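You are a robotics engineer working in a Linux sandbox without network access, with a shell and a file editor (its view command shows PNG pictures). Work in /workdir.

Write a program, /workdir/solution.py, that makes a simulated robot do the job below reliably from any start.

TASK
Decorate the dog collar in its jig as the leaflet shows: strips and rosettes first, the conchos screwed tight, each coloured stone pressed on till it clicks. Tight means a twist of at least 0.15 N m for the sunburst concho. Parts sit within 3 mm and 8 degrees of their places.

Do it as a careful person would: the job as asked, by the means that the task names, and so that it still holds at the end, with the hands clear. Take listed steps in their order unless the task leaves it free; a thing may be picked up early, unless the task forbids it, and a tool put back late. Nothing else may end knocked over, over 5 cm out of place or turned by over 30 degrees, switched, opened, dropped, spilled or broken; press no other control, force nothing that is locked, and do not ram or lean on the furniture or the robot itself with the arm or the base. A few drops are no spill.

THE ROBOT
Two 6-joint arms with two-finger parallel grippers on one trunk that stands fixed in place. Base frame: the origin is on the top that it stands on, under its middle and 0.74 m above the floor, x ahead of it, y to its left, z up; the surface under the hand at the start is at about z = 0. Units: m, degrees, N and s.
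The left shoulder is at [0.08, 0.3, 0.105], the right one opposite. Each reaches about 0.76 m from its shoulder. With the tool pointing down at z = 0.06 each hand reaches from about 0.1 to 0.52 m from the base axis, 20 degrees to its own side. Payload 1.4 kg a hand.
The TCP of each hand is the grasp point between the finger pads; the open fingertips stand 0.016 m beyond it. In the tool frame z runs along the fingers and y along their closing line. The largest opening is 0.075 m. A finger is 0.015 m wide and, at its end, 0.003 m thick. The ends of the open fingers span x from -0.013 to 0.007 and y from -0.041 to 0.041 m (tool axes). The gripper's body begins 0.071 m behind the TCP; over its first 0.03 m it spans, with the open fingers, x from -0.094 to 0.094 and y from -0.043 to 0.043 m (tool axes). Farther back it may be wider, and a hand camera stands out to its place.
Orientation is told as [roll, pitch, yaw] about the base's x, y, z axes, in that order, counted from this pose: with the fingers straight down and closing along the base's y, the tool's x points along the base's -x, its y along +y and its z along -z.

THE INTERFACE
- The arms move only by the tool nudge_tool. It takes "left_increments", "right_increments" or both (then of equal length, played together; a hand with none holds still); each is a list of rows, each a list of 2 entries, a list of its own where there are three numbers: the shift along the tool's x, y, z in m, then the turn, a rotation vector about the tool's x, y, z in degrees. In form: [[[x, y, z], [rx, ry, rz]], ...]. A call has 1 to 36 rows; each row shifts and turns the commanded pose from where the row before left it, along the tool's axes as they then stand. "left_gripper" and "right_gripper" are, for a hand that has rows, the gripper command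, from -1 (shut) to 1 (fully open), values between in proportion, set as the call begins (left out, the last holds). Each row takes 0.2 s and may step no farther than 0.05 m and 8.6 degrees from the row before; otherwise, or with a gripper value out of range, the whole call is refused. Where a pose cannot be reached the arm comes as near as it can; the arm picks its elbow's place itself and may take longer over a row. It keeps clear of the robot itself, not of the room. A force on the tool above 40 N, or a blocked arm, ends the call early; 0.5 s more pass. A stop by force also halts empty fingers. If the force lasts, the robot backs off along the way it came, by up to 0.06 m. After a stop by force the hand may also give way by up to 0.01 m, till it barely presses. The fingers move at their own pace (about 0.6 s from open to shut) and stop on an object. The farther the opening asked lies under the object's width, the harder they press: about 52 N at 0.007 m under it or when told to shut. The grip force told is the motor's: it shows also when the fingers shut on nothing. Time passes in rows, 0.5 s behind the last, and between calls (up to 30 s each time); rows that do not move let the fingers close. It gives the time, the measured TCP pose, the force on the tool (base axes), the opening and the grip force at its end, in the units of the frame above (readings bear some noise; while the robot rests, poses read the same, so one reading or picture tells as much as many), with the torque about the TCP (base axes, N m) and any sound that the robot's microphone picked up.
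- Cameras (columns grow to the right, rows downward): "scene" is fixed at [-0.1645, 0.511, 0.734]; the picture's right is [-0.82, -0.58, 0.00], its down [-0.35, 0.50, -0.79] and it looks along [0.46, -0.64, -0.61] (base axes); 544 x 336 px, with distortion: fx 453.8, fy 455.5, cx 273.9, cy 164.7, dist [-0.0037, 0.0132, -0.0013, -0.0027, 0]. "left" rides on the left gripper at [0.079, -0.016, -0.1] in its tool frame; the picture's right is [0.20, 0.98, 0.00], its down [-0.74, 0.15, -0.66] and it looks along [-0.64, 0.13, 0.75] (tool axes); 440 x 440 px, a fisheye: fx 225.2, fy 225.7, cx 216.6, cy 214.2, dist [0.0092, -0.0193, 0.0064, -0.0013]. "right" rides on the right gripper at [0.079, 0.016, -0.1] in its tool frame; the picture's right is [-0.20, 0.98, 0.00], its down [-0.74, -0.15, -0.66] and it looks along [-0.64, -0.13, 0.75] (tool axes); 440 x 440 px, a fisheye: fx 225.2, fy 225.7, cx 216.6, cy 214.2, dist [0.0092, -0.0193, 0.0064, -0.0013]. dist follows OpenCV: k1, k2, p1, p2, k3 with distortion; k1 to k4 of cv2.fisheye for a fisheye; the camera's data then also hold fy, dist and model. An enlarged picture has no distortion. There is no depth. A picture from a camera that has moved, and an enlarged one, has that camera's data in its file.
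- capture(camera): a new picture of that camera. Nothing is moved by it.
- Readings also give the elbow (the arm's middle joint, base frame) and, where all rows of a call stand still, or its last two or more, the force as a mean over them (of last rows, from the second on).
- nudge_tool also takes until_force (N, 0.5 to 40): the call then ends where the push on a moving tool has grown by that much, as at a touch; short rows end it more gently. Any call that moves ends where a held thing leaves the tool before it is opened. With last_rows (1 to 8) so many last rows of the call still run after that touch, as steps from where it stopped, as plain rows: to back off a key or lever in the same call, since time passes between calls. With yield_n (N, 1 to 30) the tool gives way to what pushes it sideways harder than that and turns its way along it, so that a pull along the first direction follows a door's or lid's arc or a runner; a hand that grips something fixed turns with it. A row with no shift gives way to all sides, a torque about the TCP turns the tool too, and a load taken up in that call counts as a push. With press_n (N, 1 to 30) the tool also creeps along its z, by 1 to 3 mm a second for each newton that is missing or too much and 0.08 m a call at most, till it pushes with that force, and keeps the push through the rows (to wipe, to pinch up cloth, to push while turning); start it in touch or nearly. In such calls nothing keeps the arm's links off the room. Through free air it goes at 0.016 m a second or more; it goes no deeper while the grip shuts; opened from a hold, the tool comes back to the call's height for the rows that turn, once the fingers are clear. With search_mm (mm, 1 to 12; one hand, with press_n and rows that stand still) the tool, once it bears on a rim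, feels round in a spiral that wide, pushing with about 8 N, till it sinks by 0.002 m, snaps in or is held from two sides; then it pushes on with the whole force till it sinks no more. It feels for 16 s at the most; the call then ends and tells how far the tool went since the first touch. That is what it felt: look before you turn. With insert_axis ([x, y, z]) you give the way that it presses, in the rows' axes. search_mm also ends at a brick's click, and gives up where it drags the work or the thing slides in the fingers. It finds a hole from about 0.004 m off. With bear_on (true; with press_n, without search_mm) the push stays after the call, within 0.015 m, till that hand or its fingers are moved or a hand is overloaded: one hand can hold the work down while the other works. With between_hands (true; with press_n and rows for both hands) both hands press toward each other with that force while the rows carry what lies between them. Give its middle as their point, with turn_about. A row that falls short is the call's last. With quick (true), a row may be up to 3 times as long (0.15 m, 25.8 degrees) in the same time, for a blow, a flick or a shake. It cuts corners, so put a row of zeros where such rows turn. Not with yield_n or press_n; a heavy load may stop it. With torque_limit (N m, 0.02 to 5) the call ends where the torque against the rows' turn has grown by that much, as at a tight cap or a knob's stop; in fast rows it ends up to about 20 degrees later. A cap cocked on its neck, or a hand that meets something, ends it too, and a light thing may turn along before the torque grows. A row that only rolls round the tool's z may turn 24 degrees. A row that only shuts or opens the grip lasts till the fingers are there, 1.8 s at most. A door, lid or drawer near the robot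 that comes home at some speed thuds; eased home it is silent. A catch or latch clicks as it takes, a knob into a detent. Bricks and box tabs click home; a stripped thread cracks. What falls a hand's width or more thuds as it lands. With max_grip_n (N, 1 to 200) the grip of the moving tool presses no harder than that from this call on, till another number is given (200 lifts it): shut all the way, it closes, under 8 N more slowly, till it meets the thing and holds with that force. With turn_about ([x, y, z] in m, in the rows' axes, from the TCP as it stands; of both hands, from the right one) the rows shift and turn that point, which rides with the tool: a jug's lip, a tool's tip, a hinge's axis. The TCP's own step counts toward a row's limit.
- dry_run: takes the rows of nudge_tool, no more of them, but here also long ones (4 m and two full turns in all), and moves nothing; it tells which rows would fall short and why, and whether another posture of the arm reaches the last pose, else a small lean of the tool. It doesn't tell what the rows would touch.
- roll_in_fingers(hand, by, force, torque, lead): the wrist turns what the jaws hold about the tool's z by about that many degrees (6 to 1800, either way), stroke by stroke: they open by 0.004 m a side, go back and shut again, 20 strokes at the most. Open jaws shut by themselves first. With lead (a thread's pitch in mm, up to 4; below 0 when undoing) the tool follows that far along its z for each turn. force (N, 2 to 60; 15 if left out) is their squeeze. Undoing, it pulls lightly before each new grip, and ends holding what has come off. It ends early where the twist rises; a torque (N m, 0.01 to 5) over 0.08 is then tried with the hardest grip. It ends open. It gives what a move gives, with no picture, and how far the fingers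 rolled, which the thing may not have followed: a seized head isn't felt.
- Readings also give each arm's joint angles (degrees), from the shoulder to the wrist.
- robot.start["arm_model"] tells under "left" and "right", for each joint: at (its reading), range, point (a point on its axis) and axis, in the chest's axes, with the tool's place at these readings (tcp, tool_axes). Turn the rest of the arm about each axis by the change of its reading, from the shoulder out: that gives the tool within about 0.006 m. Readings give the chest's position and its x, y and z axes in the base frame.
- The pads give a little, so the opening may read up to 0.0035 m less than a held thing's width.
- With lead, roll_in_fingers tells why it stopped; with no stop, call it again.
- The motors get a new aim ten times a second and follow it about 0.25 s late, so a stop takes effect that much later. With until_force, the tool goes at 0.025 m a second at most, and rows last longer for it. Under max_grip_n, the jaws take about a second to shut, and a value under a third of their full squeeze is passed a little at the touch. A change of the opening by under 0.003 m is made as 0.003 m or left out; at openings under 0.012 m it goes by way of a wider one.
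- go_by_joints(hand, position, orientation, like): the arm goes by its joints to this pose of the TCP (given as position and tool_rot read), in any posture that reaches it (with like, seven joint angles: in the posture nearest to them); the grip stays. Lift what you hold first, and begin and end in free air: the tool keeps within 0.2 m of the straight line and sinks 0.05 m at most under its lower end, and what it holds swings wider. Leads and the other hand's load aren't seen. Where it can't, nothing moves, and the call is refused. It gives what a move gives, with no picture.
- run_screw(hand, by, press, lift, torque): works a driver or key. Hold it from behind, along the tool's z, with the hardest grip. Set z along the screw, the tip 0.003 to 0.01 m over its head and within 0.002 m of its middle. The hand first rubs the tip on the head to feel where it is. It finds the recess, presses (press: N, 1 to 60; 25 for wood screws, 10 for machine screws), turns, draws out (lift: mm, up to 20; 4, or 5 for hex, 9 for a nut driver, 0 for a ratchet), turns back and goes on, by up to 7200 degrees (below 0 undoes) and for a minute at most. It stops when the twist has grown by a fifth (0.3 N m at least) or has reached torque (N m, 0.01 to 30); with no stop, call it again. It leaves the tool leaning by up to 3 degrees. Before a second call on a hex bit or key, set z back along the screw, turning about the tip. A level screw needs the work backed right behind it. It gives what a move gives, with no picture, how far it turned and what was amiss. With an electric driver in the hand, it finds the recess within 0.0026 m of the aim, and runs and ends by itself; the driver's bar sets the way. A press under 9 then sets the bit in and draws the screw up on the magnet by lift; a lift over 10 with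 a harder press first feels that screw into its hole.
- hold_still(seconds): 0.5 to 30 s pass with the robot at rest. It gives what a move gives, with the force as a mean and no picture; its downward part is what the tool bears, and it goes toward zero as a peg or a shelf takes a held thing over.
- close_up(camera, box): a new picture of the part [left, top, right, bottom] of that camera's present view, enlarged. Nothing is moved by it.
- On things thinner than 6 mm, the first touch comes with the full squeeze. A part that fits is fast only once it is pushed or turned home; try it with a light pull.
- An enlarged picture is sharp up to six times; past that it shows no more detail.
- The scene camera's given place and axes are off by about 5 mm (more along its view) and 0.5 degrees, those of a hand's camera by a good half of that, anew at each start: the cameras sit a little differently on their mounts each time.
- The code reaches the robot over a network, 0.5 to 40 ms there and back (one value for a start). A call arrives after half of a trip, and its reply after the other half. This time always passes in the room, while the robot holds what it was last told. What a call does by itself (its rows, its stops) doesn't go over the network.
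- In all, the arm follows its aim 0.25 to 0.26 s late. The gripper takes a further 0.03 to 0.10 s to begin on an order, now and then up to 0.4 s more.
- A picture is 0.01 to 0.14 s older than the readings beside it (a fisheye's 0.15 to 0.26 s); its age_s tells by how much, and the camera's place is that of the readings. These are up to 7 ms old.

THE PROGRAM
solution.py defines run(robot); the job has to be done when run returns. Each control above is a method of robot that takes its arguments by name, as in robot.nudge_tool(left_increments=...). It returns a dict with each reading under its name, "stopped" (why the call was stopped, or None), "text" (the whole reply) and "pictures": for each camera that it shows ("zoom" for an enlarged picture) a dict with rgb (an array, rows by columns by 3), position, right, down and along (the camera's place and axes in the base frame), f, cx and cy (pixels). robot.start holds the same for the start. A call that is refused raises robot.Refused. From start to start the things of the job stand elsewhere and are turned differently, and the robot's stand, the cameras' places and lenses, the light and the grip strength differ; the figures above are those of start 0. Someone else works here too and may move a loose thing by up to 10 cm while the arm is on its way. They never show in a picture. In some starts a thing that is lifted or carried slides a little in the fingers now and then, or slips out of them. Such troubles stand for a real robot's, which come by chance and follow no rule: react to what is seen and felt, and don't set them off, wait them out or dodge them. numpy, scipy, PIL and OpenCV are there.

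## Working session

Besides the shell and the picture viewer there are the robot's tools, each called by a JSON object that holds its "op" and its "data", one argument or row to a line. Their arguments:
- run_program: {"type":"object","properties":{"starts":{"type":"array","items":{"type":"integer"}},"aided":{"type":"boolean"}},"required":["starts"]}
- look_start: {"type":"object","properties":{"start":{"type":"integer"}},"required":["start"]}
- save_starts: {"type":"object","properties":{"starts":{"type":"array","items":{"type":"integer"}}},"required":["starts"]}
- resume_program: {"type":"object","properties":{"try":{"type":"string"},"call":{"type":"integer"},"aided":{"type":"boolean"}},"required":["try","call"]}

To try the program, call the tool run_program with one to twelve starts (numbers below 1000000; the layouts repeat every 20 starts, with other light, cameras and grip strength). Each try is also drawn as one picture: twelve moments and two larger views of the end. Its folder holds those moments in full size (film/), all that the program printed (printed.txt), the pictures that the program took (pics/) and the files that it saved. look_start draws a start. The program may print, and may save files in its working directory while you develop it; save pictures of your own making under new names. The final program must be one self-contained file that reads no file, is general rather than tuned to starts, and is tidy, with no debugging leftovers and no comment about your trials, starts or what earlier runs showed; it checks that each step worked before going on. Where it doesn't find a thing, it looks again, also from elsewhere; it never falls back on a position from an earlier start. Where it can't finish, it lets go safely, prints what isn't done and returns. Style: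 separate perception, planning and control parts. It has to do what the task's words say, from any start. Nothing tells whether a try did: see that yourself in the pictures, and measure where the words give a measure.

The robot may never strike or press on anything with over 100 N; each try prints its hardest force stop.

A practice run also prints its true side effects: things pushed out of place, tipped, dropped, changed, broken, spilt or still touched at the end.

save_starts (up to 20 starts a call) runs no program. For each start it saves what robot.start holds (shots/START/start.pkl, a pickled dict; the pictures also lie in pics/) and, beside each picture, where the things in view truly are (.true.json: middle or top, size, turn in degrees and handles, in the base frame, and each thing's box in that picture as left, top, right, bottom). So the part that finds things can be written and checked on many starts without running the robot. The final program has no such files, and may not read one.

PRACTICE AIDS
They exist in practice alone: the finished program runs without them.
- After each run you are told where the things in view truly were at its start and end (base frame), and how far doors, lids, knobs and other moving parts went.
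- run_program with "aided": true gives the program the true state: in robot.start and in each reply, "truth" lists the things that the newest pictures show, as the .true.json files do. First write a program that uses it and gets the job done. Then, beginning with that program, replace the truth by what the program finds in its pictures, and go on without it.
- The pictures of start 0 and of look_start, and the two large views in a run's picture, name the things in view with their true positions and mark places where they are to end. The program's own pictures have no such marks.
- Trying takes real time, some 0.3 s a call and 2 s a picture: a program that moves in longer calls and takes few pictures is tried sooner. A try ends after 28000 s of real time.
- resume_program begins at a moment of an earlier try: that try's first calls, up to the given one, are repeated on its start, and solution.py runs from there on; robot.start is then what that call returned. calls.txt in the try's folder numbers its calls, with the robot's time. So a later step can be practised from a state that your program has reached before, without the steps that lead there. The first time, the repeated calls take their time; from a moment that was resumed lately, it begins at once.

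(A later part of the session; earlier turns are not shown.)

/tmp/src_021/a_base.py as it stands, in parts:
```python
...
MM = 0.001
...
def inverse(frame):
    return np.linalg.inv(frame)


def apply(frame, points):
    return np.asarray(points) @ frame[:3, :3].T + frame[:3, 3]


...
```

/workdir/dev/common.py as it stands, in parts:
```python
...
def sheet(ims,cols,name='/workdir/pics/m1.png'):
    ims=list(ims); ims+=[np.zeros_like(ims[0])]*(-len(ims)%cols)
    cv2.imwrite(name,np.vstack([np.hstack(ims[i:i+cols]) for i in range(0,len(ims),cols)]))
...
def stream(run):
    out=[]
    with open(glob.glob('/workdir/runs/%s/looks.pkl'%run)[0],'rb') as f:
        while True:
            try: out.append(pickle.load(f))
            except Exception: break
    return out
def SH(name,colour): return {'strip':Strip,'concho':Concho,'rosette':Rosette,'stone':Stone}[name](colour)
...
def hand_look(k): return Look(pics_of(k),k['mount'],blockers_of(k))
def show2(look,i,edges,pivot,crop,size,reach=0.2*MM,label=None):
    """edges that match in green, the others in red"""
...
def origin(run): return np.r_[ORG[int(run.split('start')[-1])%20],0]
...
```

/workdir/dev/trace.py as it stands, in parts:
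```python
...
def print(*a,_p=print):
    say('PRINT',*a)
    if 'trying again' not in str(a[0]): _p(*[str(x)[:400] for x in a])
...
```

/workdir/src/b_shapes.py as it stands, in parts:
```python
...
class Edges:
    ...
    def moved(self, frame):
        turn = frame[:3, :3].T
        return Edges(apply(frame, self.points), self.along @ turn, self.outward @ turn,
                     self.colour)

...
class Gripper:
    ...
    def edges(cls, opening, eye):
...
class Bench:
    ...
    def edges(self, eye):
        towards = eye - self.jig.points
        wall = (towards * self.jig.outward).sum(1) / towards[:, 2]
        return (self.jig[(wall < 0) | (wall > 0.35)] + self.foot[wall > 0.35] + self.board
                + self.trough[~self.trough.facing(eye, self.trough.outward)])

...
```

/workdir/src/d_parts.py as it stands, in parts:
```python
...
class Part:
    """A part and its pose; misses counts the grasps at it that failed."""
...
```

```bash
cd /workdir; cat src/b_shapes.py
```

```text
# ======================================================================================
# The shapes of the things
# ======================================================================================

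# Weights of red, green and blue whose sum falls where one leaves a thing of that colour.
BRIGHT = np.array([0.3, 0.4, 0.3])
DARK = np.array([-0.6, -0.3, -0.1])
WOOD = np.array([0.6, 0.4, 0.0])
BRASS = np.array([0.3, 0.1, -1.1])
TINTS = {"red": np.array([0.5, -1.0, 0.5]), "blue": np.array([-0.6, 0.0, 0.6]),
         "teal": np.array([-0.8, 0.4, 0.4]), "white": np.array([0.0, 0.0, 1.0]),
         "silver": np.array([0.0, 0.0, 1.0]), "black": DARK}

# The colours of the things in a usual light.
PALETTE = {"table": (86, 62, 43), "board": (139, 99, 57), "leather": (97, 46, 25),
           "white": (188, 179, 160), "silver": (135, 128, 119), "black": (29, 26, 24),
           "red": (146, 41, 33), "blue": (51, 82, 136), "teal": (39, 133, 141),
           "brass": (104, 65, 20)}


class Edges:
    """Points on edges, each with the edge's direction, its outer side and its colour."""

    def __init__(self, points, along, outward, colour):
        self.points = np.asarray(points, float).reshape(-1, 3)
        self.along, self.outward, self.colour = (
            np.broadcast_to(np.asarray(value, float), self.points.shape)
            for value in (along, outward, colour))

    def __len__(self):
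        return len(self.points)

    def __add__(self, other):
        return Edges(*(np.vstack(pair) for pair in zip(self.columns(), other.columns())))

    def __getitem__(self, chosen):
        return Edges(*(column[chosen] for column in self.columns()))

    def columns(self):
        return self.points, self.along, self.outward, self.colour

    def moved(self, frame):
        turn = frame[:3, :3].T
        return Edges(apply(frame, self.points), self.along @ turn, self.outward @ turn,
                     self.colour)

    def facing(self, eye, normals):
        return ((eye - self.points) * normals).sum(1) > 0

    @staticmethod
    def join(parts):
        return Edges(*(np.vstack(column) for column in zip(*(p.columns() for p in parts))))

    @staticmethod
    def line(start, end, outward, colour, count, spare=0.08):
        start, end = np.asarray(start, float), np.asarray(end, float)
        shares = np.linspace(spare, 1 - spare, count)[:, None]
        return Edges(start + shares * (end - start), unit(end - start), outward, colour)

    @staticmethod
    def polygon(corners, colour, spacing, inward=False):
        """The sides of a level polygon whose corners run anticlockwise."""
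        sides = []
        for start, end in zip(corners, np.roll(corners, -1, axis=0)):
            length = np.linalg.norm(end - start)
            outward = np.cross(unit(end - start), -UP if inward else UP)
            sides.append(Edges.line(start, end, outward, colour, int(length / spacing) + 1,
                                    min(0.25, 0.6 * spacing / length)))
        return Edges.join(sides)

    @staticmethod
    def ring(radius, height, colour, count, inward=False):
        radial = circle(1.0, 0.0, count)
        return Edges(circle(radius, height, count), np.cross(UP, radial),
                     -radial if inward else radial, colour)

    @staticmethod
    def seams(x, ys, z, width, length, colour):
        """Two rows of stitches along y; the width and length are half those of a stitch."""
        outward = circle(1.0, 0.0, 4)
        stitch = Edges(outward * [width, length, 0], np.cross(UP, outward), outward, colour)
        return Edges.join([stitch.moved(pose([side * x, y, z])) for side in (-1, 1) for y in ys])

    @staticmethod
    def flanks(radius, bottom, top, eye, colour, count):
        """The two lines along which an upright cylinder turns away from the eye."""
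        heading = np.arctan2(eye[1], eye[0])
        aside = np.arccos(min(1.0, radius / np.hypot(eye[0], eye[1])))
        radials = [np.array([np.cos(a), np.sin(a), 0]) for a in (heading - aside, heading + aside)]
        return Edges.join([Edges.line(radius * radial + bottom * UP, radius * radial + top * UP,
                                      radial, colour, count, 0.15) for radial in radials])


def rectangle(xs, ys, z):
    return np.array([[xs[0], ys[0], z], [xs[1], ys[0], z], [xs[1], ys[1], z], [xs[0], ys[1], z]])


def within(points, box, grown=0.0):
    xs, ys = box[:2]
    return ((points[..., 0] > xs[0] - grown) & (points[..., 0] < xs[1] + grown)
            & (points[..., 1] > ys[0] - grown) & (points[..., 1] < ys[1] + grown))


class Gripper:
    """The hand in the tool's frame. A finger's corners are told from its pad outward."""

    TIP = 16 * MM
    FULL_OPENING = 75 * MM
    PAD_NEAR, PAD_FAR, PAD_SLANT, NAIL, OUTER, KINK, SHANK = np.array([
        [5.5, 0, 16], [-5.0, 0, 16.2], [-20.1, 0, -0.4], [5.5, 1.47, 16.24],
        [5.83, 3.2, 15], [6.0, 7.4, -9.7], [6.14, 13.0, -24.2]]) * MM
    END = np.array([[6, 0, 16.2], [6, 3, 16.2], [-5, 0, 16.2], [-5, 3, 16.2], [6, 0, -10],
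                    [6, 7.4, -10], [-29, 0, -10], [-29, 6, -10]]) * MM
    ROOT = np.array([[6, 0, -10], [6, 7.4, -10], [-29, 0, -10], [-29, 6, -10], [8, 0, -72],
                     [8, 28, -72], [8, 27, -55], [-80, 0, -72], [-80, 20, -72]]) * MM
    BODY = Hull([[x, y, z] for x in (-0.094, 0.02) for y in (-0.06, 0.06) for z in (-0.062, -0.25)])
    PALM = np.array(list(product((-94, 20), (-43, 43), (-71, -101)))) * MM
    CAMERA = np.array(list(product((60, 94), (-38, 38), (-75, -125)))) * MM
    WRIST = np.array([-44, 0, -165]) * MM

    @classmethod
    @lru_cache(maxsize=64)
    def skin(cls, opening):
        """Points on the hand's surface, closest together at the fingertips."""
        def lines(corners, count):
            return np.vstack([np.linspace(*ends, count) for ends in combinations(corners, 2)])

        finger = np.vstack([lines(cls.END[:4], 6), np.linspace(cls.END[:4], cls.END[4:], 10).reshape(-1, 3),
                            lines(cls.ROOT, 4)]) + [0, opening / 2, 0]
        return np.vstack([finger, finger * [1, -1, 1], lines(cls.CAMERA, 4),
                          level_grid((-0.094, 0.025), (-0.043, 0.045), 10.5 * MM, -0.071).reshape(-1, 3)])

    @classmethod
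    @lru_cache(maxsize=64)
    def fingers(cls, opening):
        return [Hull((corners + [0, opening / 2, 0]) * [1, side, 1])
                for corners in (cls.END, cls.ROOT) for side in (-1, 1)]

    @classmethod
    def edges(cls, opening, eye):
        parts = []
        for side in (-1, 1):
            lines = [(cls.OUTER, cls.KINK, [0, 1, 0], 12), (cls.KINK, cls.SHANK, [0, 1, 0], 8),
                     (cls.NAIL - [0, 0.3 * MM, 0], cls.NAIL + [0, 0.3 * MM, 0], UP, 5)]
            if side * eye[1] < opening / 2 - 3 * MM:
                lines += [(cls.PAD_NEAR, cls.PAD_FAR, [0, -1, 0], 8),
                          (cls.PAD_FAR, cls.PAD_SLANT, [0, -1, 0], 12)]
            mirror, out = np.array([1, side, 1]), np.array([0, opening / 2, 0])
            parts += [Edges.line((start + out) * mirror, (end + out) * mirror, outward * mirror,
                                 DARK, count, 0.12) for start, end, outward, count in lines]
        return Edges.join(parts)


def prism_outline(top, bottom, eye):
    """The outline of a prism from the edges of its top and bottom faces."""
    wall_shows = top.facing(eye, top.outward)
    if eye[2] < bottom.points[0, 2]:
        wall_shows = ~wall_shows
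    return top[~wall_shows] + bottom[wall_shows]


class Bench:
    """The jig and the board beside it: their spans in x and y, and their tops."""

    JIG = ((-0.0341, 0.0341), (-0.2833, 0.2577), 0.0166)
    TROUGH = ((-0.020, 0.020), (-0.2713, 0.2457), 0.0166)
    BOARD = ((0.0601, 0.1699), (-0.255, 0.2344), 0.008)
    BUCKLE = ((-0.020, 0.020), (0.185, 0.2457), 0.021)
    PEGS = {(0.085, -0.215): "red", (0.085, 0.075): "teal", (0.085, 0.195): "teal"}
    RESTS = [((0.131, 0.159), (y - 0.004, y + 0.004), 0.016) for y in (-0.215, -0.155, 0.135, 0.195)]

    def __init__(self):
        self.jig = Edges.polygon(rectangle(*self.JIG), BRIGHT, 4 * MM)
        self.foot = Edges.polygon(rectangle(*self.JIG[:2], 0.0), BRIGHT, 4 * MM)
        self.trough = Edges.polygon(rectangle(*self.TROUGH), BRIGHT, 4 * MM, inward=True)
        self.board = Edges.polygon(rectangle(*self.BOARD), WOOD, 4 * MM)
        (xs, ys, top), (inner_xs, inner_ys, _) = self.JIG, self.TROUGH
        boxes = [self.BOARD, *self.RESTS, (inner_xs, inner_ys, Collar.TOP)]
        boxes += [(span, ys, top) for span in zip(xs, inner_xs)]
        boxes += [(xs, span, top) for span in zip(ys, inner_ys)]
        peg = Hull(np.vstack([circle(7 * MM, z, 12) for z in (-0.02, 16 * MM)]))
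        peg_pin = Hull(np.vstack([circle(2 * MM, z, 8) for z in (0, 21.5 * MM)]))
        pegs = [pose([x, y, 0]) for x, y in self.PEGS]
        self.floors = [Hull.box(*box) for box in boxes] + [peg.moved(at) for at in pegs]
        self.spikes = [peg_pin.moved(at) for at in pegs] + [Hull.box(*self.BUCKLE)]

    def edges(self, eye):
        towards = eye - self.jig.points
        wall = (towards * self.jig.outward).sum(1) / towards[:, 2]
        return (self.jig[(wall < 0) | (wall > 0.35)] + self.foot[wall > 0.35] + self.board
                + self.trough[~self.trough.facing(eye, self.trough.outward)])

    @classmethod
    def height(cls, points, grown=0.0):
        return np.select([within(points, cls.JIG, grown), within(points, cls.BOARD, grown)],
                         [cls.JIG[2], cls.BOARD[2]], 0.0)

    @classmethod
    def paint(cls, points):
        """The rough colours of the bench seen from above, with the rosettes on their pegs."""
        places = [np.linalg.norm(points[..., :2] - peg, axis=-1) < 0.017 for peg in cls.PEGS]
        places += [within(points, box) for box in (cls.TROUGH, cls.JIG, cls.BOARD)]
        colours = [PALETTE[name] for name in (*cls.PEGS.values(), "leather", "white", "board")]
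        return np.select([place[..., None] for place in places], np.array(colours),
                         np.array(PALETTE["table"])).astype(np.float32)


class Pin:
    """A pin or post on the collar; above its neck it is chamfered."""

    def __init__(self, y, radius, neck, top, colour):
        self.y, self.radius, self.neck, self.top, self.colour = y, radius, neck, top, colour
        self.solid = Hull(np.vstack([circle(radius, z, 8) for z in (0, top)]) + [0, y, 0])

    def edges(self, eye):
        eye = eye - [0, self.y, 0]
        foot, neck = (Edges.ring(self.radius, z, self.colour, 16) for z in (Collar.TOP, self.neck))
        nearness = foot.outward @ unit(eye * [1, 1, 0])
        edges = (Edges.flanks(self.radius, Collar.TOP, self.neck, eye, self.colour, 6)
                 + foot[nearness > 0.3] + neck[(nearness < -0.1) & (nearness > -0.8)])
        return edges.moved(pose([0, self.y, 0]))


class Collar:
    """The strap in the jig, with its pins, posts and two rows of stitches."""

    TOP = 14.3 * MM
    PIN = (1.96 * MM, 20.0 * MM, 22.2 * MM, np.array([-0.25, 1.0, -1.0]))
    POST = (2.54 * MM, 20.95 * MM, 22.8 * MM, TINTS["silver"])
    PINS = (-0.160, -0.128, -0.096, 0.096, 0.128, 0.160)
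    POSTS = (-0.054, 0.0, 0.054)

    def __init__(self):
        self.pins = ([Pin(y, *self.PIN) for y in self.PINS]
                     + [Pin(y, *self.POST) for y in self.POSTS])
        self.stitches = Edges.seams(16.47 * MM, (1.55 + 4.01 * np.arange(-52, 45)) * MM, 14.35 * MM,
                                    0.39 * MM, 1.49 * MM, np.array([-0.3, 0.6, 0.6]))

    def pin_edges(self, eye):
        return Edges.join([pin.edges(eye) for pin in self.pins])


class Dome:
    """The cap of an upright spheroid, from the height of its foot to that of its top."""

    def __init__(self, radius, centre, foot, top, tint):
        self.centre, self.semi_axes = centre * UP, np.array([radius, radius, top - centre])
        self.foot = Edges.ring(radius * np.sqrt(1 - ((foot - centre) / (top - centre)) ** 2), foot, tint, 48)
        rings = [circle(np.cos(angle), np.sin(angle), 16) for angle in np.linspace(0, 1.4, 5)]
        self.solid = Hull(np.vstack(rings) * self.semi_axes + self.centre)

    def showing(self, edges, eye, least=0.0):
        """Those of the edges on the dome whose slope faces the eye."""
        normals = unit((edges.points - self.centre) / self.semi_axes ** 2)
        return edges[(normals * unit(eye - edges.points)).sum(1) > least]

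    def outline(self, eye):
        scaled, tint = (eye - self.centre) / self.semi_axes, self.foot.colour[0]
        near = 1 / np.linalg.norm(scaled)
        rim = Edges.ring(np.sqrt(1 - near ** 2), near, tint, 48).moved(pose(axes=turn_onto(UP, scaled)))
        rim = Edges(self.centre + rim.points * self.semi_axes, rim.along * self.semi_axes,
                    unit(rim.outward / self.semi_axes), tint)
        return rim[rim.points[:, 2] > self.foot.points[0, 2]]


class Stone:
    """A brass cup with a coloured dome.

    Every part's frame has z up from its underside. RADIUS is half the width that the
    fingers grip, WAIST the height of the middle of that wall and SPAN half the length.
    PLAY is its room on the pin, YAW its turn there, and period the turn after which it
    looks the same.
    """

    name = "stone"
    COLOURS = ("red", "blue", "white")
    RADIUS, BEZEL, SHOULDER, HEIGHT = 8 * MM, 7.15 * MM, 7.78 * MM, 12.15 * MM
    DOME, DOME_CENTRE, HOLE = 6.89 * MM, 7.72 * MM, 2.4 * MM
    WAIST, SPAN, PLAY, YAW, period = 3.6 * MM, RADIUS, 0.4 * MM, 0.0, 0.0

    def __init__(self, colour):
        self.colour = colour
        self.dome = Dome(self.DOME, self.DOME_CENTRE, self.SHOULDER, self.HEIGHT, TINTS[colour])
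        self.cup = Hull(np.vstack([circle(self.RADIUS, z, 24) for z in (0, self.BEZEL)]))
        self.solid = Hull(np.vstack([self.cup.corners, self.dome.solid.corners]))

    def edges(self, eye):
        bezel = Edges.ring(self.RADIUS, self.BEZEL, BRASS, 40)
        base = Edges.ring(self.RADIUS, 0.0, BRASS, 40)
        wall = bezel.facing(eye, bezel.outward)
        cup = Edges.flanks(self.RADIUS, 0.0, self.BEZEL, eye, BRASS, 5)
        if eye[2] > 0:
            cup += base[wall] + bezel[~wall] + Edges(bezel.points, bezel.along, -UP, WOOD)[wall]
        else:
            cup += (Edges.ring(self.RADIUS, 0.0, np.array([0.5, 0.5, -1.0]), 40)
                    + Edges.ring(self.HOLE, 0.0, WOOD, 16, inward=True))
        dome = self.dome.outline(eye) + self.dome.showing(self.dome.foot, eye)
        return (dome[~self.cup.hides(eye, dome.points, -0.1 * MM)]
                + cup[~self.dome.solid.hides(eye, cup.points, 0.3 * MM * (eye[2] > 0))])

    outline = edges


class Concho:
    """A silver disc with a fluted wall and twelve dark rays on its shallow dome."""

    name = "concho"
    RADIUS, FLUTES, SHOULDER, HEIGHT, HOLE = 13.5 * MM, 13.15 * MM, 7.6 * MM, 11 * MM, 2.5 * MM
    RAY = (2.69 * MM, 8.23 * MM, 11.81 * MM, 0.83 * MM)
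    RAY_HEIGHTS = (11.13 * MM, 10.12 * MM, 8.47 * MM)
    WAIST, SPAN, PLAY, YAW, period = 3.8 * MM, RADIUS, 0.2 * MM, 0.0, np.pi / 6

    def __init__(self, colour="silver"):
        self.colour = colour
        self.body = Hull(np.vstack([circle(self.RADIUS, z, 24) for z in (0, self.SHOULDER)]))
        self.solid = Hull(np.vstack([self.body.corners, circle(4 * MM, self.HEIGHT, 8)]))
        self.dome = Dome(12.6 * MM, 7.3 * MM, 8.3 * MM, 11.2 * MM, TINTS[colour])
        (inner, middle, outer, width), heights = self.RAY, self.RAY_HEIGHTS
        ray = Edges.join([Edges.line([end, 0.15 * side * width, z], [middle, side * width, heights[1]],
                                     [0, side, 0], DARK, 2, 0.3)
                          for end, z in ((inner, heights[0]), (outer, heights[2]))
                          for side in (-1, 1)])
        self.rays = Edges.join([ray.moved(pose(axes=rotation(k * self.period * UP)))
                                for k in range(12)])

    def outline(self, eye):
        return Edges.ring(self.RADIUS, self.SHOULDER * (eye[2] > 0), TINTS["silver"], 72)

    def edges(self, eye):
        tint, rise = TINTS["silver"], unit(eye - self.WAIST * UP)[2]
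        hole = Edges.ring(self.HOLE, 0.0, tint, 16, inward=True)
        if abs(rise) > 0.55:
            return self.outline(eye) + (self.rays if rise > 0 else hole)
        rims = []
        for height, face in ((0.0, -UP), (self.SHOULDER, UP)):
            ring = Edges.ring(self.FLUTES, height, tint, 72)
            bounds = ring.facing(eye, ring.outward) != ring.facing(eye, face)
            rims.append(Edges(ring.points, ring.along, unit(ring.outward + face), tint)[bounds])
        dome = self.dome.outline(eye)
        before_dome = self.dome.solid.hides(eye, 2 * rims[1].points - eye)
        dome = dome[~self.body.hides(eye, 2 * dome.points - eye)]
        return Edges.join([rims[0], rims[1][~before_dome], dome, self.dome.showing(self.rays, eye, 0.2),
                           Edges.flanks(self.FLUTES, 0.0, self.SHOULDER, eye, tint, 7),
                           hole[hole.facing(eye, -UP) & (rise < -0.25)]])


class Rosette:
    """A leather disc with sixteen scallops."""

    name = "rosette"
    RADIUS, SCALLOP, HEIGHT, HOLE = 18.27 * MM, 1.55 * MM, 3 * MM, 2.95 * MM
    WAIST, SPAN, PLAY, YAW, period = 1.5 * MM, RADIUS, 0.5 * MM, np.pi / 16, np.pi / 8

    def __init__(self, colour):
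        self.colour = colour
        self.solid = Hull(np.vstack([circle(self.RADIUS, z, 16) for z in (0, self.HEIGHT)]))
        angles = (np.arange(16)[:, None] + np.linspace(-0.34, 0.34, 5)).ravel() * self.period
        points, ahead = self.border(angles), self.border(angles + 1e-4)
        along = unit(ahead - points)
        self.bottom = Edges(points, along, np.cross(along, UP), TINTS[colour])
        self.top = self.bottom.moved(pose(self.HEIGHT * UP))

    def border(self, angles):
        radii = self.RADIUS - self.SCALLOP * (1 - np.abs(np.cos(8 * angles)))
        return np.c_[radii * np.cos(angles), radii * np.sin(angles), 0 * angles]

    def edges(self, eye):
        hole = Edges.ring(self.HOLE, self.HEIGHT * (eye[2] > 0), TINTS[self.colour], 16, True)
        edges = prism_outline(self.top, self.bottom, eye)
        clear = np.abs((unit(eye * [1, 1, 0]) * unit(edges.points * [1, 1, 0])).sum(1)) > 0.35
        return edges[clear | (np.abs(edges.points[:, 2] - self.HEIGHT * (eye[2] > 0)) < 1e-6)] + hole


class Strip:
    """A black leather strip along y with pointed ends and three holes."""

    name = "strip"
    RADIUS, SIDE, POINT, HEIGHT = 12.86 * MM, 40.8 * MM, 49.15 * MM, 3 * MM
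    HOLE, PITCH = 2.96 * MM, 32 * MM
    WAIST, SPAN, PLAY, YAW, period = 1.5 * MM, POINT, 1 * MM, 0.0, np.pi

    def __init__(self, colour="black"):
        self.colour = colour
        half = np.array([[self.RADIUS, -self.SIDE, 0], [self.RADIUS, self.SIDE, 0],
                         [0, self.POINT, 0]])
        self.bottom = Edges.polygon(np.vstack([half, -half]), DARK, 2 * MM)
        self.top = self.bottom.moved(pose(self.HEIGHT * UP))
        self.solid = Hull(np.vstack([half, -half, half + self.HEIGHT * UP, self.HEIGHT * UP - half]))
        self.holes = [Edges.join([Edges.ring(self.HOLE, z, DARK, 10, True).moved(pose([0, y, 0]))
                                  for y in (-self.PITCH, 0, self.PITCH)]) for z in (self.HEIGHT, 0)]
        self.stitches = Edges.seams(10.8 * MM, 4.01 * MM * np.arange(-9.5, 10), self.HEIGHT,
                                    0.39 * MM, 1.49 * MM, 2 * BRIGHT)

    def outline(self, eye):
        return prism_outline(self.top, self.bottom, eye)

    def edges(self, eye):
        holes = prism_outline(*self.holes, eye)
        across = np.abs((unit((eye - holes.points) * [1, 1, 0]) * holes.outward).sum(1))
        return self.outline(eye) + holes[across > 0.6] + self.stitches


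@dataclass(eq=False)
class Seat:
    """The place of one part on the collar: over the pin at y, with its underside at height."""

    shape: object
    y: float
    height: float
    base: object = None

    @property
    def frame(self):
        """The seated part's pose on the collar."""
        return pose([0, self.y, self.height], rotation(self.shape.YAW * UP))

    @property
    def entry(self):
        """The height of the top of the pin or post."""
        return (Collar.POST if self.y in Collar.POSTS else Collar.PIN)[2]

    @property
    def threaded(self):
        """The height at which the part comes to rest on its pin before it is fastened."""
        return self.height + {"concho": 2.8 * MM, "stone": 1.3 * MM}.get(self.shape.name, 0.0)

    def __str__(self):
        return f"the {self.shape.colour} {self.shape.name} {self.y / MM:+.0f} mm from the middle"


def leaflet_steps():
    """The seats in the leaflet's order: strips, rosettes, conchos, then the stones."""
    upper = Collar.TOP + 2.8 * MM
    strips = {side: Seat(Strip(), side * 0.128, Collar.TOP) for side in (1, -1)}
    rosettes = [Seat(Rosette(colour), y, Collar.TOP)
                for y, colour in zip(Collar.POSTS[::-1], ("teal", "red", "teal"))]
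    conchos = [Seat(Concho(), rosette.y, upper, rosette) for rosette in rosettes]
    stones = [Seat(Stone(colour), y, upper, strips[np.sign(y)]) for y, colour
              in zip(Collar.PINS[::-1], ("blue", "red", "white", "white", "red", "blue"))]
    return [*strips.values(), *rosettes, *conchos, *stones]
```

```bash
cd /workdir; cat src/d_parts.py; cat dev/common.py; cat dev/v1.py
```

```text
# --------------------------------------------------------------------------------------
# Finding the parts
# --------------------------------------------------------------------------------------

@dataclass(eq=False)
class Part:
    """A part and its pose; misses counts the grasps at it that failed."""

    shape: object
    frame: np.ndarray
    misses: list = field(default_factory=list)

    @property
    def middle(self):
        return apply(self.frame, self.shape.HEIGHT / 2 * UP)

    @property
    def tilt(self):
        return angle_between(self.frame[:3, 2], UP)

    @property
    def solid(self):
        return self.shape.solid.moved(self.frame)

    @property
    def close_up(self):
        """The ball that an enlarged picture of the part has to show."""
        return self.middle, self.shape.SPAN + 12 * MM


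def name_colours(features, names):
    """For each pixel's features, the index of the nearest of these colours of the palette."""
    palette = colour_features([PALETTE[name] for name in names])
    return np.linalg.norm((features[..., None, :] - palette) * [0.45, 1, 0.6], axis=-1).argmin(-1)


class TopView:
    """The wide picture of a look laid flat on the table, with each cell's colour named."""

    SPACING, LEVEL, RANGE = 2 * MM, 12 * MM, 0.34
    GRID = level_grid((-0.15, 0.32), (-0.45, 0.37), SPACING, LEVEL)
    GROUND = colour_features(Bench.paint(GRID))
    # For each kind of part: its colours, half the width and length of the patch that they
    # fill, and the least score of such a patch.
    PATCHES = {"strip": (["black"], 10 * MM, 40 * MM, 0.45),
               "rosette": (["red", "teal"], 15 * MM, 15 * MM, 0.55),
               "concho": (["silver", "white"], 11 * MM, 11 * MM, 0.5),
               "stone": (["red", "blue", "white", "silver", "brass"], 6 * MM, 6 * MM, 0.3)}

    def __init__(self, look, nearest_x):
        self.look, picture = look, look.pictures[0]
        self.shown = self.shows(self.GRID)
        view = colour_features(picture.sample(picture.project(look.local(self.GRID))))
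        view -= np.median((view - self.GROUND)[self.shown], axis=0)
        self.colours = np.array(list(PALETTE))[name_colours(view, PALETTE)]
        pale = np.isin(self.colours, ["white", "silver"]) & self.shown
        gaudy = np.isin(self.colours, ["red", "blue", "teal"])
        self.free = (self.shown & (self.GRID[..., 0] > nearest_x) & (gaudy | ~self.fittings())
                     & ~(pale & self.sheets(pale))
                     & (gaudy | (self.colours == "black") | self.stands_out(view)))

    def shows(self, points):
        look, picture = self.look, self.look.pictures[0]
        shown = (picture.shows(picture.project(look.local(points)))
                 & (np.linalg.norm(points - look.eye, axis=-1) < self.RANGE))
        shown[shown] = ~look.hidden(points[shown], 3 * MM)
        return shown

    def fittings(self):
        """The cells that show the jig's rim, the buckle, a pin or a post."""
        strap = (Bench.TROUGH[0], (-0.24, Bench.BUCKLE[1][0]))
        fixed = within(self.GRID, Bench.JIG, 4 * MM) & ~within(self.GRID, strap, -3 * MM)
        for y in Collar.PINS + Collar.POSTS:
            ray = np.array([0, y, 0.019]) - self.look.eye
            cell = self.look.eye + ray * (self.LEVEL - self.look.eye[2]) / ray[2]
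            fixed |= np.linalg.norm(self.GRID - cell, axis=-1) < 7 * MM
        return fixed

    def sheets(self, pale):
        """The pale areas that are too wide for a part: the leaflet, or a glare."""
        share = cv2.blur((pale | ~self.shown).astype(np.float32), (19, 19))
        return cv2.dilate(((share > 0.8) & pale).astype(np.uint8), np.ones((25, 25))) > 0

    def stands_out(self, view):
        """The cells that differ from the ground about them more than shade and glare do."""
        excess = np.clip(128 + 40 * (view - self.GROUND), 0, 255).astype(np.uint8)
        nearest = distance_transform_edt(~self.shown, return_distances=False, return_indices=True)
        ground = cv2.medianBlur(excess[tuple(nearest)], 25)
        return np.linalg.norm((excess / 40 - ground / 40) * [0.7, 1, 0.7], axis=-1) > 0.3

    def cover(self, part):
        """Leaves out the cells that show a known part."""
        near = ((np.linalg.norm(self.GRID - part.middle, axis=-1) < part.shape.SPAN + 0.04)
                & np.isin(self.colours, self.PATCHES[part.shape.name][0]))
        self.free[near] &= ~part.solid.hides(self.look.eye, 2 * self.GRID[near] - self.look.eye,
                                             2 * MM)

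    def blobs(self):
        """The patches that could be parts, the largest kind first: kind, place and yaw."""
        def mean(mask, kernel):
            return cv2.filter2D(mask.astype(np.float32), -1, kernel / np.float32(kernel.sum()),
                                borderType=cv2.BORDER_CONSTANT)

        def from_line(offsets, half, yaw):
            offsets = np.abs(offsets @ rotation(yaw * UP))
            return np.hypot(offsets[..., 0], np.maximum(offsets[..., 1] - half, 0))

        found = []
        for kind, (colours, width, length, least) in self.PATCHES.items():
            coloured = np.isin(self.colours, colours) & self.free
            span = (-length - 14 * MM, length + 15 * MM)
            cells, scores = level_grid(span, span, self.SPACING, 0), []
            yaws = np.arange(-90, 90, 10) * DEG if length > width else [0.0]
            for yaw in yaws:
                outside = from_line(cells, length - width, yaw) - width
                inside, around = outside < 0.1 * MM, np.abs(outside - 8.5 * MM) < 2 * MM
                clutter = mean(coloured, around) / np.maximum(mean(self.shown, around), 0.1)
                scores.append((mean(coloured, inside) - 1.5 * clutter)
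                              * (mean(self.shown, inside) > 0.9))
            score, best = np.max(scores, axis=0), np.argmax(scores, axis=0)
            while score.max() > least:
                at = np.unravel_index(score.argmax(), score.shape)
                place, yaw = self.GRID[at], yaws[best[at]]
                for _ in range(3):
                    patch = from_line(self.GRID - place, length - width, yaw) < width + 6 * MM
                    place = self.GRID[patch & coloured].mean(0)
                found.append((kind, place, yaw))
                score[from_line(self.GRID - place, 2 * (length - width), yaw) < 2.4 * width] = 0
                score[at] = 0
                self.free &= ~patch
        return found


def colour_at(look, points, names):
    """Which of the named colours the sharpest picture shows at these points; the last if none."""
    picture = look.pictures[-1]
    features = colour_features(picture.sample(picture.project(look.local(points))))
    seen = np.array(list(PALETTE))[name_colours(features, PALETTE)]
    best = max(names[:-1], key=lambda name: (seen == name).sum())
    return best if (seen == best).mean() > 0.15 else names[-1]


def face_fits(look, part):
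    """Whether the part turns a face to the camera that bears it out: a stone's by its colour."""
    rise = unit(apply(inverse(part.frame), look.eye))[2]
    if part.shape.name != "stone":
        return part.shape.name == "concho" or abs(rise) > 0.25
    if rise < -0.4:
        base = apply(part.frame, circle(5 * MM, 0.0, 24))
        return colour_at(look, base, ("red", "blue", "white", "silver", "brass")) == "brass"
    dome = apply(part.frame, circle(3 * MM, 11.5 * MM, 24))
    return rise < 0.2 or colour_at(look, dome, Stone.COLOURS) == part.shape.colour


def fit_part(look, part, covariance, reaches):
    """The part as the look shows it, sought from its given pose, and the fit."""
    into = inverse(part.frame)
    fit = fit_edges([look], lambda eye: part.shape.edges(apply(into, eye)).moved(part.frame),
                    part.middle, covariance, np.array(reaches) * MM)
    return Part(part.shape, fit.motion @ part.frame), fit


def best_fit(look, parts, covariance, reaches):
    """The best of the fits from these poses, and from the turns that their patterns ask for."""
    starts = [Part(part.shape, part.frame @ pose(axes=rotation(share * part.shape.period * UP)))
              for part in parts
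              for share in ((0, -1 / 3, 1 / 3) if 0 < part.shape.period < np.pi else (0,))]
    return max((fit_part(look, start, covariance, reaches) for start in starts),
               key=lambda found: found[1].score * (1.0 if face_fits(look, found[0]) else 0.5))


def identify(look, kind, place, yaw):
    """The part of that kind near the place, however it lies; None if there is none."""
    disc = place + np.vstack([circle(radius * MM, 0, 3 * radius) for radius in range(1, 8)])
    shape = {"strip": Strip, "concho": Concho,
             "rosette": lambda: Rosette(colour_at(look, disc, ("red", "teal"))),
             "stone": lambda: Stone(colour_at(look, disc, Stone.COLOURS))}[kind]()

    def starts(tilts, shifts):
        turns = [rotation(yaw * UP) @ rotation(tilt * DEG * axis)
                 for tilt, count in tilts for axis in circle(1.0, 0.0, count, np.pi / 2)]
        return [Part(shape, pose(place + shift, turn) @ pose(-shape.HEIGHT / 2 * UP))
                for turn, shift in product(turns, shifts)]

    if kind == "strip":
        shifts = np.outer([0, -5, 5, -11, 11, -17, 17], rotation(yaw * UP)[:, 1]) * MM
        rounds = [starts([(0, 1)], shifts[:3]), starts([(0, 1), (10, 4), (32, 2)], shifts)]
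    else:
        tilts = {"stone": [(35, 6), (90, 10), (145, 6), (180, 1)], "rosette": [(20, 4)],
                 "concho": [(30, 6), (65, 8), (90, 12), (115, 8), (150, 4), (180, 1)]}[kind]
        rounds = [starts([(0, 1)], [np.zeros(3)]),
                  starts([(0, 1)], circle(3 * MM, 0, 4)) + starts(tilts, [np.zeros(3)])]
    doubt, best = spread(4 * MM, [8 * DEG, 8 * DEG, 12 * DEG]), []
    for parts in rounds:
        part, fit = best_fit(look, best + parts, doubt, (5, 3.5, 2.5, 1.5, 1, 0.6, 0.4))
        best = [part]
        if fit.support > 0.78 and face_fits(look, part):
            break
    identify.fit = fit
    return part if fit.score > 0.42 and face_fits(look, part) else None


def by_its_size(look, part):
    """The part, moved along the line of sight till that roughly suits its size in the picture."""
    sized, fit = fit_part(look, part, spread(2 * MM, [0.3 * DEG, 0.3 * DEG, 0.3 * DEG]),
                          (1.5, 1, 0.6, 0.4, 0.3))
    sight = unit(part.middle - look.eye)
    farther = (sized.middle - part.middle) @ sight + 0.5 * MM
    excess = (farther - np.clip(farther, -1.7 * MM, 1.7 * MM)) * (fit.support > 0.55)
    return Part(part.shape, shifted(part.frame, excess * sight))


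def find_held(look, held):
    """The part in the fingers anew; the look and the part's pose are in the tool's frame.

    One picture tells little of a stone's depth and tilt, so these are kept unless it has slid.
    """
    doubt, fine = spread(0.8 * MM, [1.5 * DEG, 2 * DEG, 3 * DEG]), (1, 0.6, 0.4, 0.3)
    if held.shape.name == "stone":
        sight = unit(held.middle - look.eye)
        doubt, fine = spread(1.5 * MM, 0.5 * DEG), (1, 0.8, 0.8)
        doubt[:3, :3] -= 0.999 * (1.5 * MM) ** 2 * np.outer(sight, sight)
    found, fit = best_fit(look, [held], doubt, (3, 2, *fine))
    find_held.info = ["firm", fit.support, twist_of(found.frame @ inverse(held.frame), held.middle)]
    if fit.support < 0.55 or np.linalg.norm(found.middle - held.middle) > 2 * MM:
        slides = product((0, -4 * MM, 4 * MM), (0, 3 * MM), (0, -0.3, 0.3))
        starts = [Part(held.shape, motion(np.array([x, 0, z, 0, turn, 0]), held.middle) @ held.frame)
                  for x, z, turn in slides]
        doubt = spread([1.5 * MM, 0.7 * MM, 2 * MM], [1.5 * DEG, 10 * DEG, 3 * DEG])
        slid, other = best_fit(look, starts, doubt, (4, 2.5, 1.5, *fine))
        find_held.info += ["slid", other.support, twist_of(slid.frame @ inverse(held.frame), held.middle)]
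        if other.support > fit.support + 0.1:
            found, fit = slid, other
    return by_its_size(look, found) if fit.support > 0.3 else None


class Scene:
    """What is known to lie where: the loose parts, the collar and its filled seats."""

    TABLE = Hull.box((-1, 1), (-1, 1), 0.0)

    def __init__(self, nearest_x):
        self.nearest_x = nearest_x
        self.bench, self.collar = Bench(), Collar()
        self.collar_pose = np.eye(4)
        self.loose, self.filled = [], []

    def seated(self, seat):
        return Part(seat.shape, self.collar_pose @ seat.frame)

    def is_on(self, part, seat):
        """Whether the part sits over the seat's pin, at whatever depth."""
        offset = inverse(self.seated(seat).frame) @ part.frame
        askew = part.shape.name == "strip" and abs(wrapped(yaw_of(offset), np.pi)) > 4 * DEG
        return (np.linalg.norm(offset[:2, 3]) < 2.2 * MM and part.tilt < 10 * DEG and not askew
                and part.frame[2, 3] < seat.entry - 0.5 * MM)

    def note(self, part):
        """Takes the part for a loose one, instead of any like it that was thought to lie there."""
        self.loose = [other for other in self.loose if other.shape.name != part.shape.name
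                      or np.linalg.norm(other.middle - part.middle) > part.shape.RADIUS] + [part]
        return part

    def placed(self):
        return [self.seated(seat) for seat in self.filled]

    def floors(self):
        return [self.TABLE] + self.bench.floors

    def solids(self, without=None, pins=True):
        spikes = self.bench.spikes + [pin.solid.moved(self.collar_pose)
                                      for pin in self.collar.pins if pins]
        return self.floors() + spikes + [part.solid for part in self.loose + self.placed()
                                         if part is not without]

    def on_collar(self, edges, eye, covers):
        """Edges of the collar at their place on the bench, but for those that seats' parts hide."""
        edges = edges.moved(self.collar_pose)
        for seat in covers:
            edges = edges[~self.seated(seat).solid.hides(eye, edges.points, 0.2 * MM)]
        return edges

    def landmarks(self, eye):
        return self.bench.edges(eye) + self.on_collar(self.collar.pin_edges(eye), eye, self.filled)

    def find_collar(self, look, y):
        """Notes how the collar, which is loose in the jig, lies about y.

        Its stitches repeat, so the pins and the parts on them tell first which is which.
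        """
        eye, known = look.eye, self.collar_pose
        near = [seat for seat in self.filled if abs(seat.y - y) < 0.11]
        stitches = self.collar.stitches[np.abs(self.collar.stitches.points[:, 1] - y) < 0.05]
        stitches = self.on_collar(stitches, eye, near)
        pins = self.on_collar(self.collar.pin_edges(eye), eye, self.filled)
        outlines = [self.on_collar(seat.shape.outline(apply(inverse(seat.frame), eye))
                                   .moved(seat.frame), eye, near[index + 1:])
                    for index, seat in enumerate(near) if seat.shape.name != "rosette"]
        marks = Edges.join([pins, stitches[np.abs(stitches.along[:, 1]) > 0.5], *outlines])

        def fit_from(start, edges, shift, reaches):
            fit = fit_edges([look], lambda _: edges.moved(start), np.array([0, y, Collar.TOP]),
                            spread(shift, 0.4 * DEG), np.array(reaches) * MM)
            return fit.support, fit.motion @ start

        _, rough = max((fit_from(start, marks, [1 * MM, 2 * MM, 1 * MM], (3, 2, 1.2, 0.8, 0.6))
                        for start in (np.eye(4), inverse(known))), key=lambda tried: tried[0])
        support, fine = fit_from(rough, stitches + pins, 0.7 * MM, (1, 0.6, 0.4, 0.3, 0.2))
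        self.find_info = twist_of(fine @ inverse(rough), np.array([0, y, Collar.TOP]))
        if support > 0.3:
            self.collar_pose = fine @ known
        return support

    def find_on(self, look, seat):
        """The part that the look shows on the seat's pin, or None."""
        part, doubt = self.seated(seat), spread([seat.shape.PLAY, seat.shape.PLAY, 2 * MM], 2 * DEG)
        starts = [Part(part.shape, shifted(part.frame, rise * UP)) for rise in (0, 3 * MM)]
        part, fit = best_fit(look, starts, doubt, (3, 2, 1, 0.5, 0.3, 0.2))
        self.find_on_fit = fit
        return part if fit.support > 0.42 and self.is_on(part, seat) else None

    def rest(self, look, part):
        """The part, moved along the line of sight onto the thing that it lies on."""
        shape = part.shape
        rise = np.hypot(shape.RADIUS * part.frame[2, 0], shape.SPAN * part.frame[2, 1])
        flat = part.tilt < np.pi / 2 and rise < 1.5 * MM
        if flat:
            upright = rotation_vector(turn_onto(part.frame[:3, 2], UP))
            part = Part(shape, motion(np.r_[0, 0, 0, upright], part.middle) @ part.frame)
        corners = part.solid.corners
        core = np.vstack([part.middle + 0.7 * (corners - part.middle), part.middle])
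        lowest = corners[corners[:, 2].argmin()]
        length = np.linspace(-1, 1, 21) * (shape.SPAN - shape.RADIUS)
        feet = apply(part.frame, np.outer(length, [0, 1, 0])) if flat else lowest[None]
        ray = (part.middle - look.eye) / (part.middle - look.eye)[2]

        def misfit(solid):
            shift = ray * (solid.top - lowest[2])
            afloat = max(0.0, solid.distance(feet + shift).min())
            sunk = max(0.0, *(-floor.distance(core + shift).min() for floor in self.floors()))
            return 2 * afloat + 2 * sunk + 0.3 * abs(shift[2])

        under = min(self.solids(), key=misfit)
        if misfit(under) > 4 * MM:
            return part
        part = Part(shape, shifted(part.frame, ray * (under.top - lowest[2])))
        tilt = 0.2 * DEG if flat else 2 * DEG
        doubt = spread([1.5 * MM, 1.5 * MM, 0.05 * MM], [tilt, tilt, 3 * DEG])
        part = fit_part(look, part, doubt, (1.5, 0.8, 0.5, 0.3, 0.2))[0]
        near_bench = Bench.height(part.middle, 0.03) > 0
        return part if near_bench or not flat else by_its_size(look, part)

    def discover(self, look, kind, place, yaw):
        """Notes the part that the look's last picture shows at the place, if there is one."""
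        alike = {"stone": ["concho"], "concho": ["stone"]}.get(kind, [])
        for name in [kind] + alike:
            part = identify(look, name, place, yaw)
            if part:
                return self.note(self.rest(look, part))
        return None

    def refresh(self, look, part):
        """Finds a loose part anew in a look that enlarges it; forgets it if it is gone."""
        self.loose.remove(part)
        found, fit = fit_part(look, part, spread(3 * MM, 5 * DEG), (4, 2.5, 1.5, 1, 0.6, 0.4, 0.3))
        if fit.support > 0.7 and face_fits(look, found):
            found = self.rest(look, found)
        else:
            found = self.discover(look, part.shape.name, part.middle, yaw_of(part.frame))
            if found is None or found.shape.name != part.shape.name:
                return False
            self.loose.remove(found)
        part.shape, part.frame = found.shape, found.frame
        self.loose.append(part)
        return True

    def update(self, look, enlarge, sure=None):
        """Takes in a wide picture; enlarge(point, radius) adds a closer one to the look."""
        view = TopView(look, self.nearest_x)
        for part in self.placed():
            view.cover(part)
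        blobs = view.blobs()
        beyond = np.array([2 * place - look.eye for _, place, _ in blobs]).reshape(-1, 3)
        for part in [part for part in self.loose if part is not sure]:
            missing = not part.solid.hides(look.eye, beyond, 1 * MM).any()
            if part in self.loose and missing and view.shows(part.solid.corners).all():
                self.refresh(enlarge(*part.close_up), part)
        for (kind, place, yaw), far in zip(blobs, beyond):
            if not any(part.solid.hides(look.eye, far[None], 3 * MM)[0] for part in self.loose):
                self.discover(enlarge(place, 0.065 if kind == "strip" else 0.03), kind, place, yaw)
import sys,pickle,time,glob
exec(''.join(open(f).read() for f in sorted(glob.glob('/workdir/src/[a-z]_*.py'))))
from scipy.optimize import least_squares
np.set_printoptions(suppress=True,linewidth=200,precision=2)
U=np.array([MM]*3+[DEG]*3)
def mkpic(d):
    p=Picture.__new__(Picture); p.__dict__.update(d); p.rgb=np.asarray(p.rgb,np.float32); return p
def mklook(k):
    return Look([mkpic(d) for d in k['look']['pictures']],k['look']['camera'],[(s,inverse(k['mount'])) for s in Gripper.fingers(k['opening'])+[Gripper.BODY]])
def notes(pattern,name='look'):
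    out=[]
    for d in sorted(glob.glob('/workdir/runs/'+pattern)):
        try: log=pickle.load(open(d+'/log.pkl','rb'))
        except FileNotFoundError: continue
        for n,k,r in log:
            if n=='note' and k==name: r['dir']=d.split('/')[-1]; out.append(r)
    return out
def show(look,i,edges=None,crop=None,size=None,gamma=0.8,label=None):
    p=look.pictures[i]; im=(255*(np.clip(p.rgb[:,:,::-1],0,255)/255)**gamma).astype(np.uint8); o=np.zeros(2)
    if crop is not None:
        c=p.project(look.local(crop[0])); r=crop[1]*p.focal[0]/np.linalg.norm(crop[0]-look.eye); o=np.round(c-r); n=int(2*r)
        im=cv2.warpAffine(im,np.array([[1,0,-o[0]],[0,1,-o[1]]]),(n,n))
    s=(size or im.shape[1])/im.shape[1]; im=cv2.resize(im,None,fx=s,fy=s,interpolation=cv2.INTER_CUBIC if s>1 else cv2.INTER_AREA)
    if size: im=cv2.resize(im,(size,size))
    if edges is not None:
        e=edges[~look.hidden(edges.points)]
        for u in p.project(look.local(e.points)):
            u=(u-o+.5)*s-.5
            if abs(u).max()<3000: cv2.circle(im,tuple(np.round(u*8).astype(int)),6,(0,255,0),-1,cv2.LINE_AA,3)
    if label: cv2.putText(im,label,(2,12),0,0.4,(0,255,255),1)
    return im
def sheet(ims,cols,name='/workdir/pics/m1.png'):
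    ims=list(ims); ims+=[np.zeros_like(ims[0])]*(-len(ims)%cols)
    cv2.imwrite(name,np.vstack([np.hstack(ims[i:i+cols]) for i in range(0,len(ims),cols)]))
def measure_idx(look,edges,reach,pivot):
    """dev version: returns index, pulls, offsets, steepness"""
    idx=np.arange(len(edges)); keep=~look.hidden(edges.points,0.7*MM); out=[]
    for picture in sorted(look.pictures,key=lambda p:-p.focal[0]):
        shown=keep&picture.shows(picture.project(look.local(edges.points))); keep&=~shown
        if not shown.any(): continue
        r=Look([picture],look.camera).measure(edges[shown],reach,pivot); out.append(np.c_[r,idx[shown]])
    return np.vstack(out) if out else np.zeros((0,10))
def bundle(items,make,v0,sd,reaches,names=None):
    """items: dict(look, frame, cov, pivot); make(v,item)->shape with edges(eye); frames get refined"""
    v=np.array(v0,float); sd=np.array(sd,float)
    for it in items: it['tw']=np.zeros(6)
    for reach in reaches:
        H=np.diag(sd**-2.); g=-(v-v0)/sd**2; keep=[]; allr=[]; cache={}
        def shapes(it):
            key=it.get('key')
            if key not in cache: cache[key]=[make(v,it)]+[make(v+1e-3*np.eye(len(v))[j],it) for j in range(len(v))]
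            return cache[key]
        for it in items:
            l=it['look']; F=motion(it['tw'],it['pivot'])@it['frame']; eye=apply(inverse(F),l.eye); S=shapes(it); e=S[0].edges(eye); ew=e.moved(F)
            r=measure_idx(l,ew,reach*MM,it['pivot']); it['n']=len(r); r=r[r[:,7]>2.5]; i=r[:,9].astype(int); D=[]
            for s in S[1:]:
                e2=s.edges(eye); D.append((((e2.points-e.points)@F[:3,:3].T)[i]*r[:,:3]).sum(1)/1e-3 if len(e2)==len(e) else np.zeros(len(i)))
            A=r[:,:6]; B=np.clip(np.array(D).T,-40,40); y=r[:,6]; nz=np.maximum(0.5,r[:,8]/4); Pi=np.linalg.inv(it['cov']); st=np.zeros(6)
            for soft in (3,2,1,1):
                w=np.minimum(1,r[:,7]/6)/nz**2/(1+((y-A@st)/(soft*nz))**2); Haa=A.T@(A*w[:,None])+Pi; ga=A.T@(w*y)-Pi@it['tw']; st=np.linalg.solve(Haa,ga)
            Hab=A.T@(B*w[:,None]); X=np.linalg.solve(Haa,Hab); H+=B.T@(B*w[:,None])-Hab.T@X; g+=B.T@(w*y)-Hab.T@st; keep.append((st,X)); allr.append(y-A@st)
            it['support']=(abs(y-A@st)<0.8).sum()/max(it['n'],1); it['res']=(i,y-A@st,e)
        dv=np.linalg.solve(H,g); v+=dv
        for it,(st,X) in zip(items,keep): it['tw']=it['tw']+st-X@dv
    for it in items: it['fitted']=motion(it['tw'],it['pivot'])@it['frame']
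    print('median res',np.median(abs(np.concatenate(allr))).round(3),'support',np.array([it['support'] for it in items]))
    print(' '.join('%s=%.2f(%.2f)'%t for t in zip(names or range(len(v)),v,np.sqrt(np.diag(np.linalg.inv(H))))))
    make(v,items[0]); return v
def stream(run):
    out=[]
    with open(glob.glob('/workdir/runs/%s/looks.pkl'%run)[0],'rb') as f:
        while True:
            try: out.append(pickle.load(f))
            except Exception: break
    return out
def SH(name,colour): return {'strip':Strip,'concho':Concho,'rosette':Rosette,'stone':Stone}[name](colour)
def pics_of(k): return [mkpic(dict(d,rgb=cv2.imdecode(d['rgb'],1))) for d in k['pics']]
def blockers_of(k): return [(s,inverse(k['mount'])) for s in Gripper.fingers(k['opening'])+[Gripper.BODY]]
def look_of(k,held=True):
    b=blockers_of(k)
    if held and k['held']: b.append((SH(*k['held'][:2]).solid,inverse(k['mount'])@k['held'][2]))
    return Look(pics_of(k),k['camera'],b)
def hand_look(k): return Look(pics_of(k),k['mount'],blockers_of(k))
def show2(look,i,edges,pivot,crop,size,reach=0.2*MM,label=None):
    """edges that match in green, the others in red"""
    p=look.pictures[i]; im=show(look,i,None,crop,size,0.6,label)
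    c=p.project(look.local(crop[0])); r=crop[1]*p.focal[0]/np.linalg.norm(crop[0]-look.eye); o=np.round(c-r); s=size/int(2*r)
    m=measure_idx(look,edges,reach,pivot)
    for row in m:
        u=(p.project(look.local(edges.points[int(row[9])]))-o+.5)*s-.5; ok=abs(row[6])<0.9 and row[7]>3
        if abs(u).max()<3000: cv2.circle(im,tuple(np.round(u*8).astype(int)),9,(0,255,0) if ok else (0,0,255),-1,cv2.LINE_AA,3)
    return im
ORG={0:(.19,-.10),1:(.24,.05),2:(.24,-.05),3:(.19,-.15),4:(.24,-.05),5:(.19,-.20),6:(.24,.05),7:(.19,0),8:(.19,-.10),9:(.24,-.15),10:(.19,-.10),11:(.19,0),12:(.24,0),13:(.19,0),14:(.24,-.05),15:(.24,.05),16:(.24,-.15),17:(.24,.05),18:(.24,0),19:(.24,-.15)}
def origin(run): return np.r_[ORG[int(run.split('start')[-1])%20],0]
def runs(p): return [d.split('/')[-1] for d in sorted(glob.glob('/workdir/runs/'+p))]
from common import *
# usage: v1.py RUN n1 n2 ... : the enlarged (or wide, with a 'w' suffix) pictures
A=stream(sys.argv[1]); ims=[]
for a in sys.argv[2:]:
    w=a.endswith('w'); n=int(a.rstrip('w')); k=min(A,key=lambda k:abs(k['n']-n)); l=look_of(k)
    ims.append(show(l,0 if w else -1,size=400,gamma=0.6,label='%d'%k['n']))
sheet(ims,min(3,len(ims)))
```

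```bash
cd /workdir/dev; cat > h1.py <<'E'
from common import *
# usage: h1.py RUN n ... : held part overlays
A=stream(sys.argv[1]); ims=[]
for a in sys.argv[2:]:
    k=min(A,key=lambda k:abs(k['n']-int(a))); l=hand_look(k); sh=SH(*k['held'][:2]); p=Part(sh,k['held'][2])
    e=sh.edges(apply(inverse(p.frame),l.eye)).moved(p.frame)
    ims.append(show2(l,-1,e,p.middle,(p.middle,sh.SPAN+8*MM),400,0.5*MM,'%d'%k['n']))
    tool=k['camera']@inverse(k['mount']); o=origin(sys.argv[1])
    print(k['n'],apply(tool,p.middle)/MM,[ (t['name'],(np.array(t['centre'])-o)/MM,t.get('tilt')) for t in k['truth'] if np.linalg.norm(np.array(t['centre'])-o-apply(tool,p.middle))<0.012])
sheet(ims,min(3,len(ims)))
E
python3 h1.py 023_start68 711 714 718 723 727 754
```

```text
711 [  -2.32 -129.09   45.19] [('stone stud', array([  -2., -130.,   44.]), 1)]
714 [  -0.83 -128.06   31.02] [('stone stud', array([  -1., -129.,   30.]), 0)]
718 [   1.76 -127.03   28.39] [('stone stud', array([   2., -128.,   28.]), 1)]
723 [  -0.26 -127.51   30.74] [('stone stud', array([   0., -129.,   30.]), 1)]
727 [   0.11 -126.47   25.25] [('leather overlay strip', array([  -1., -129.,   15.]), 0), ('stone stud', array([   0., -131.,   28.]), 1)]
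754 [  -2.41 -156.2    47.52] [('stone stud', array([  -2., -156.,   47.]), 1)]
```

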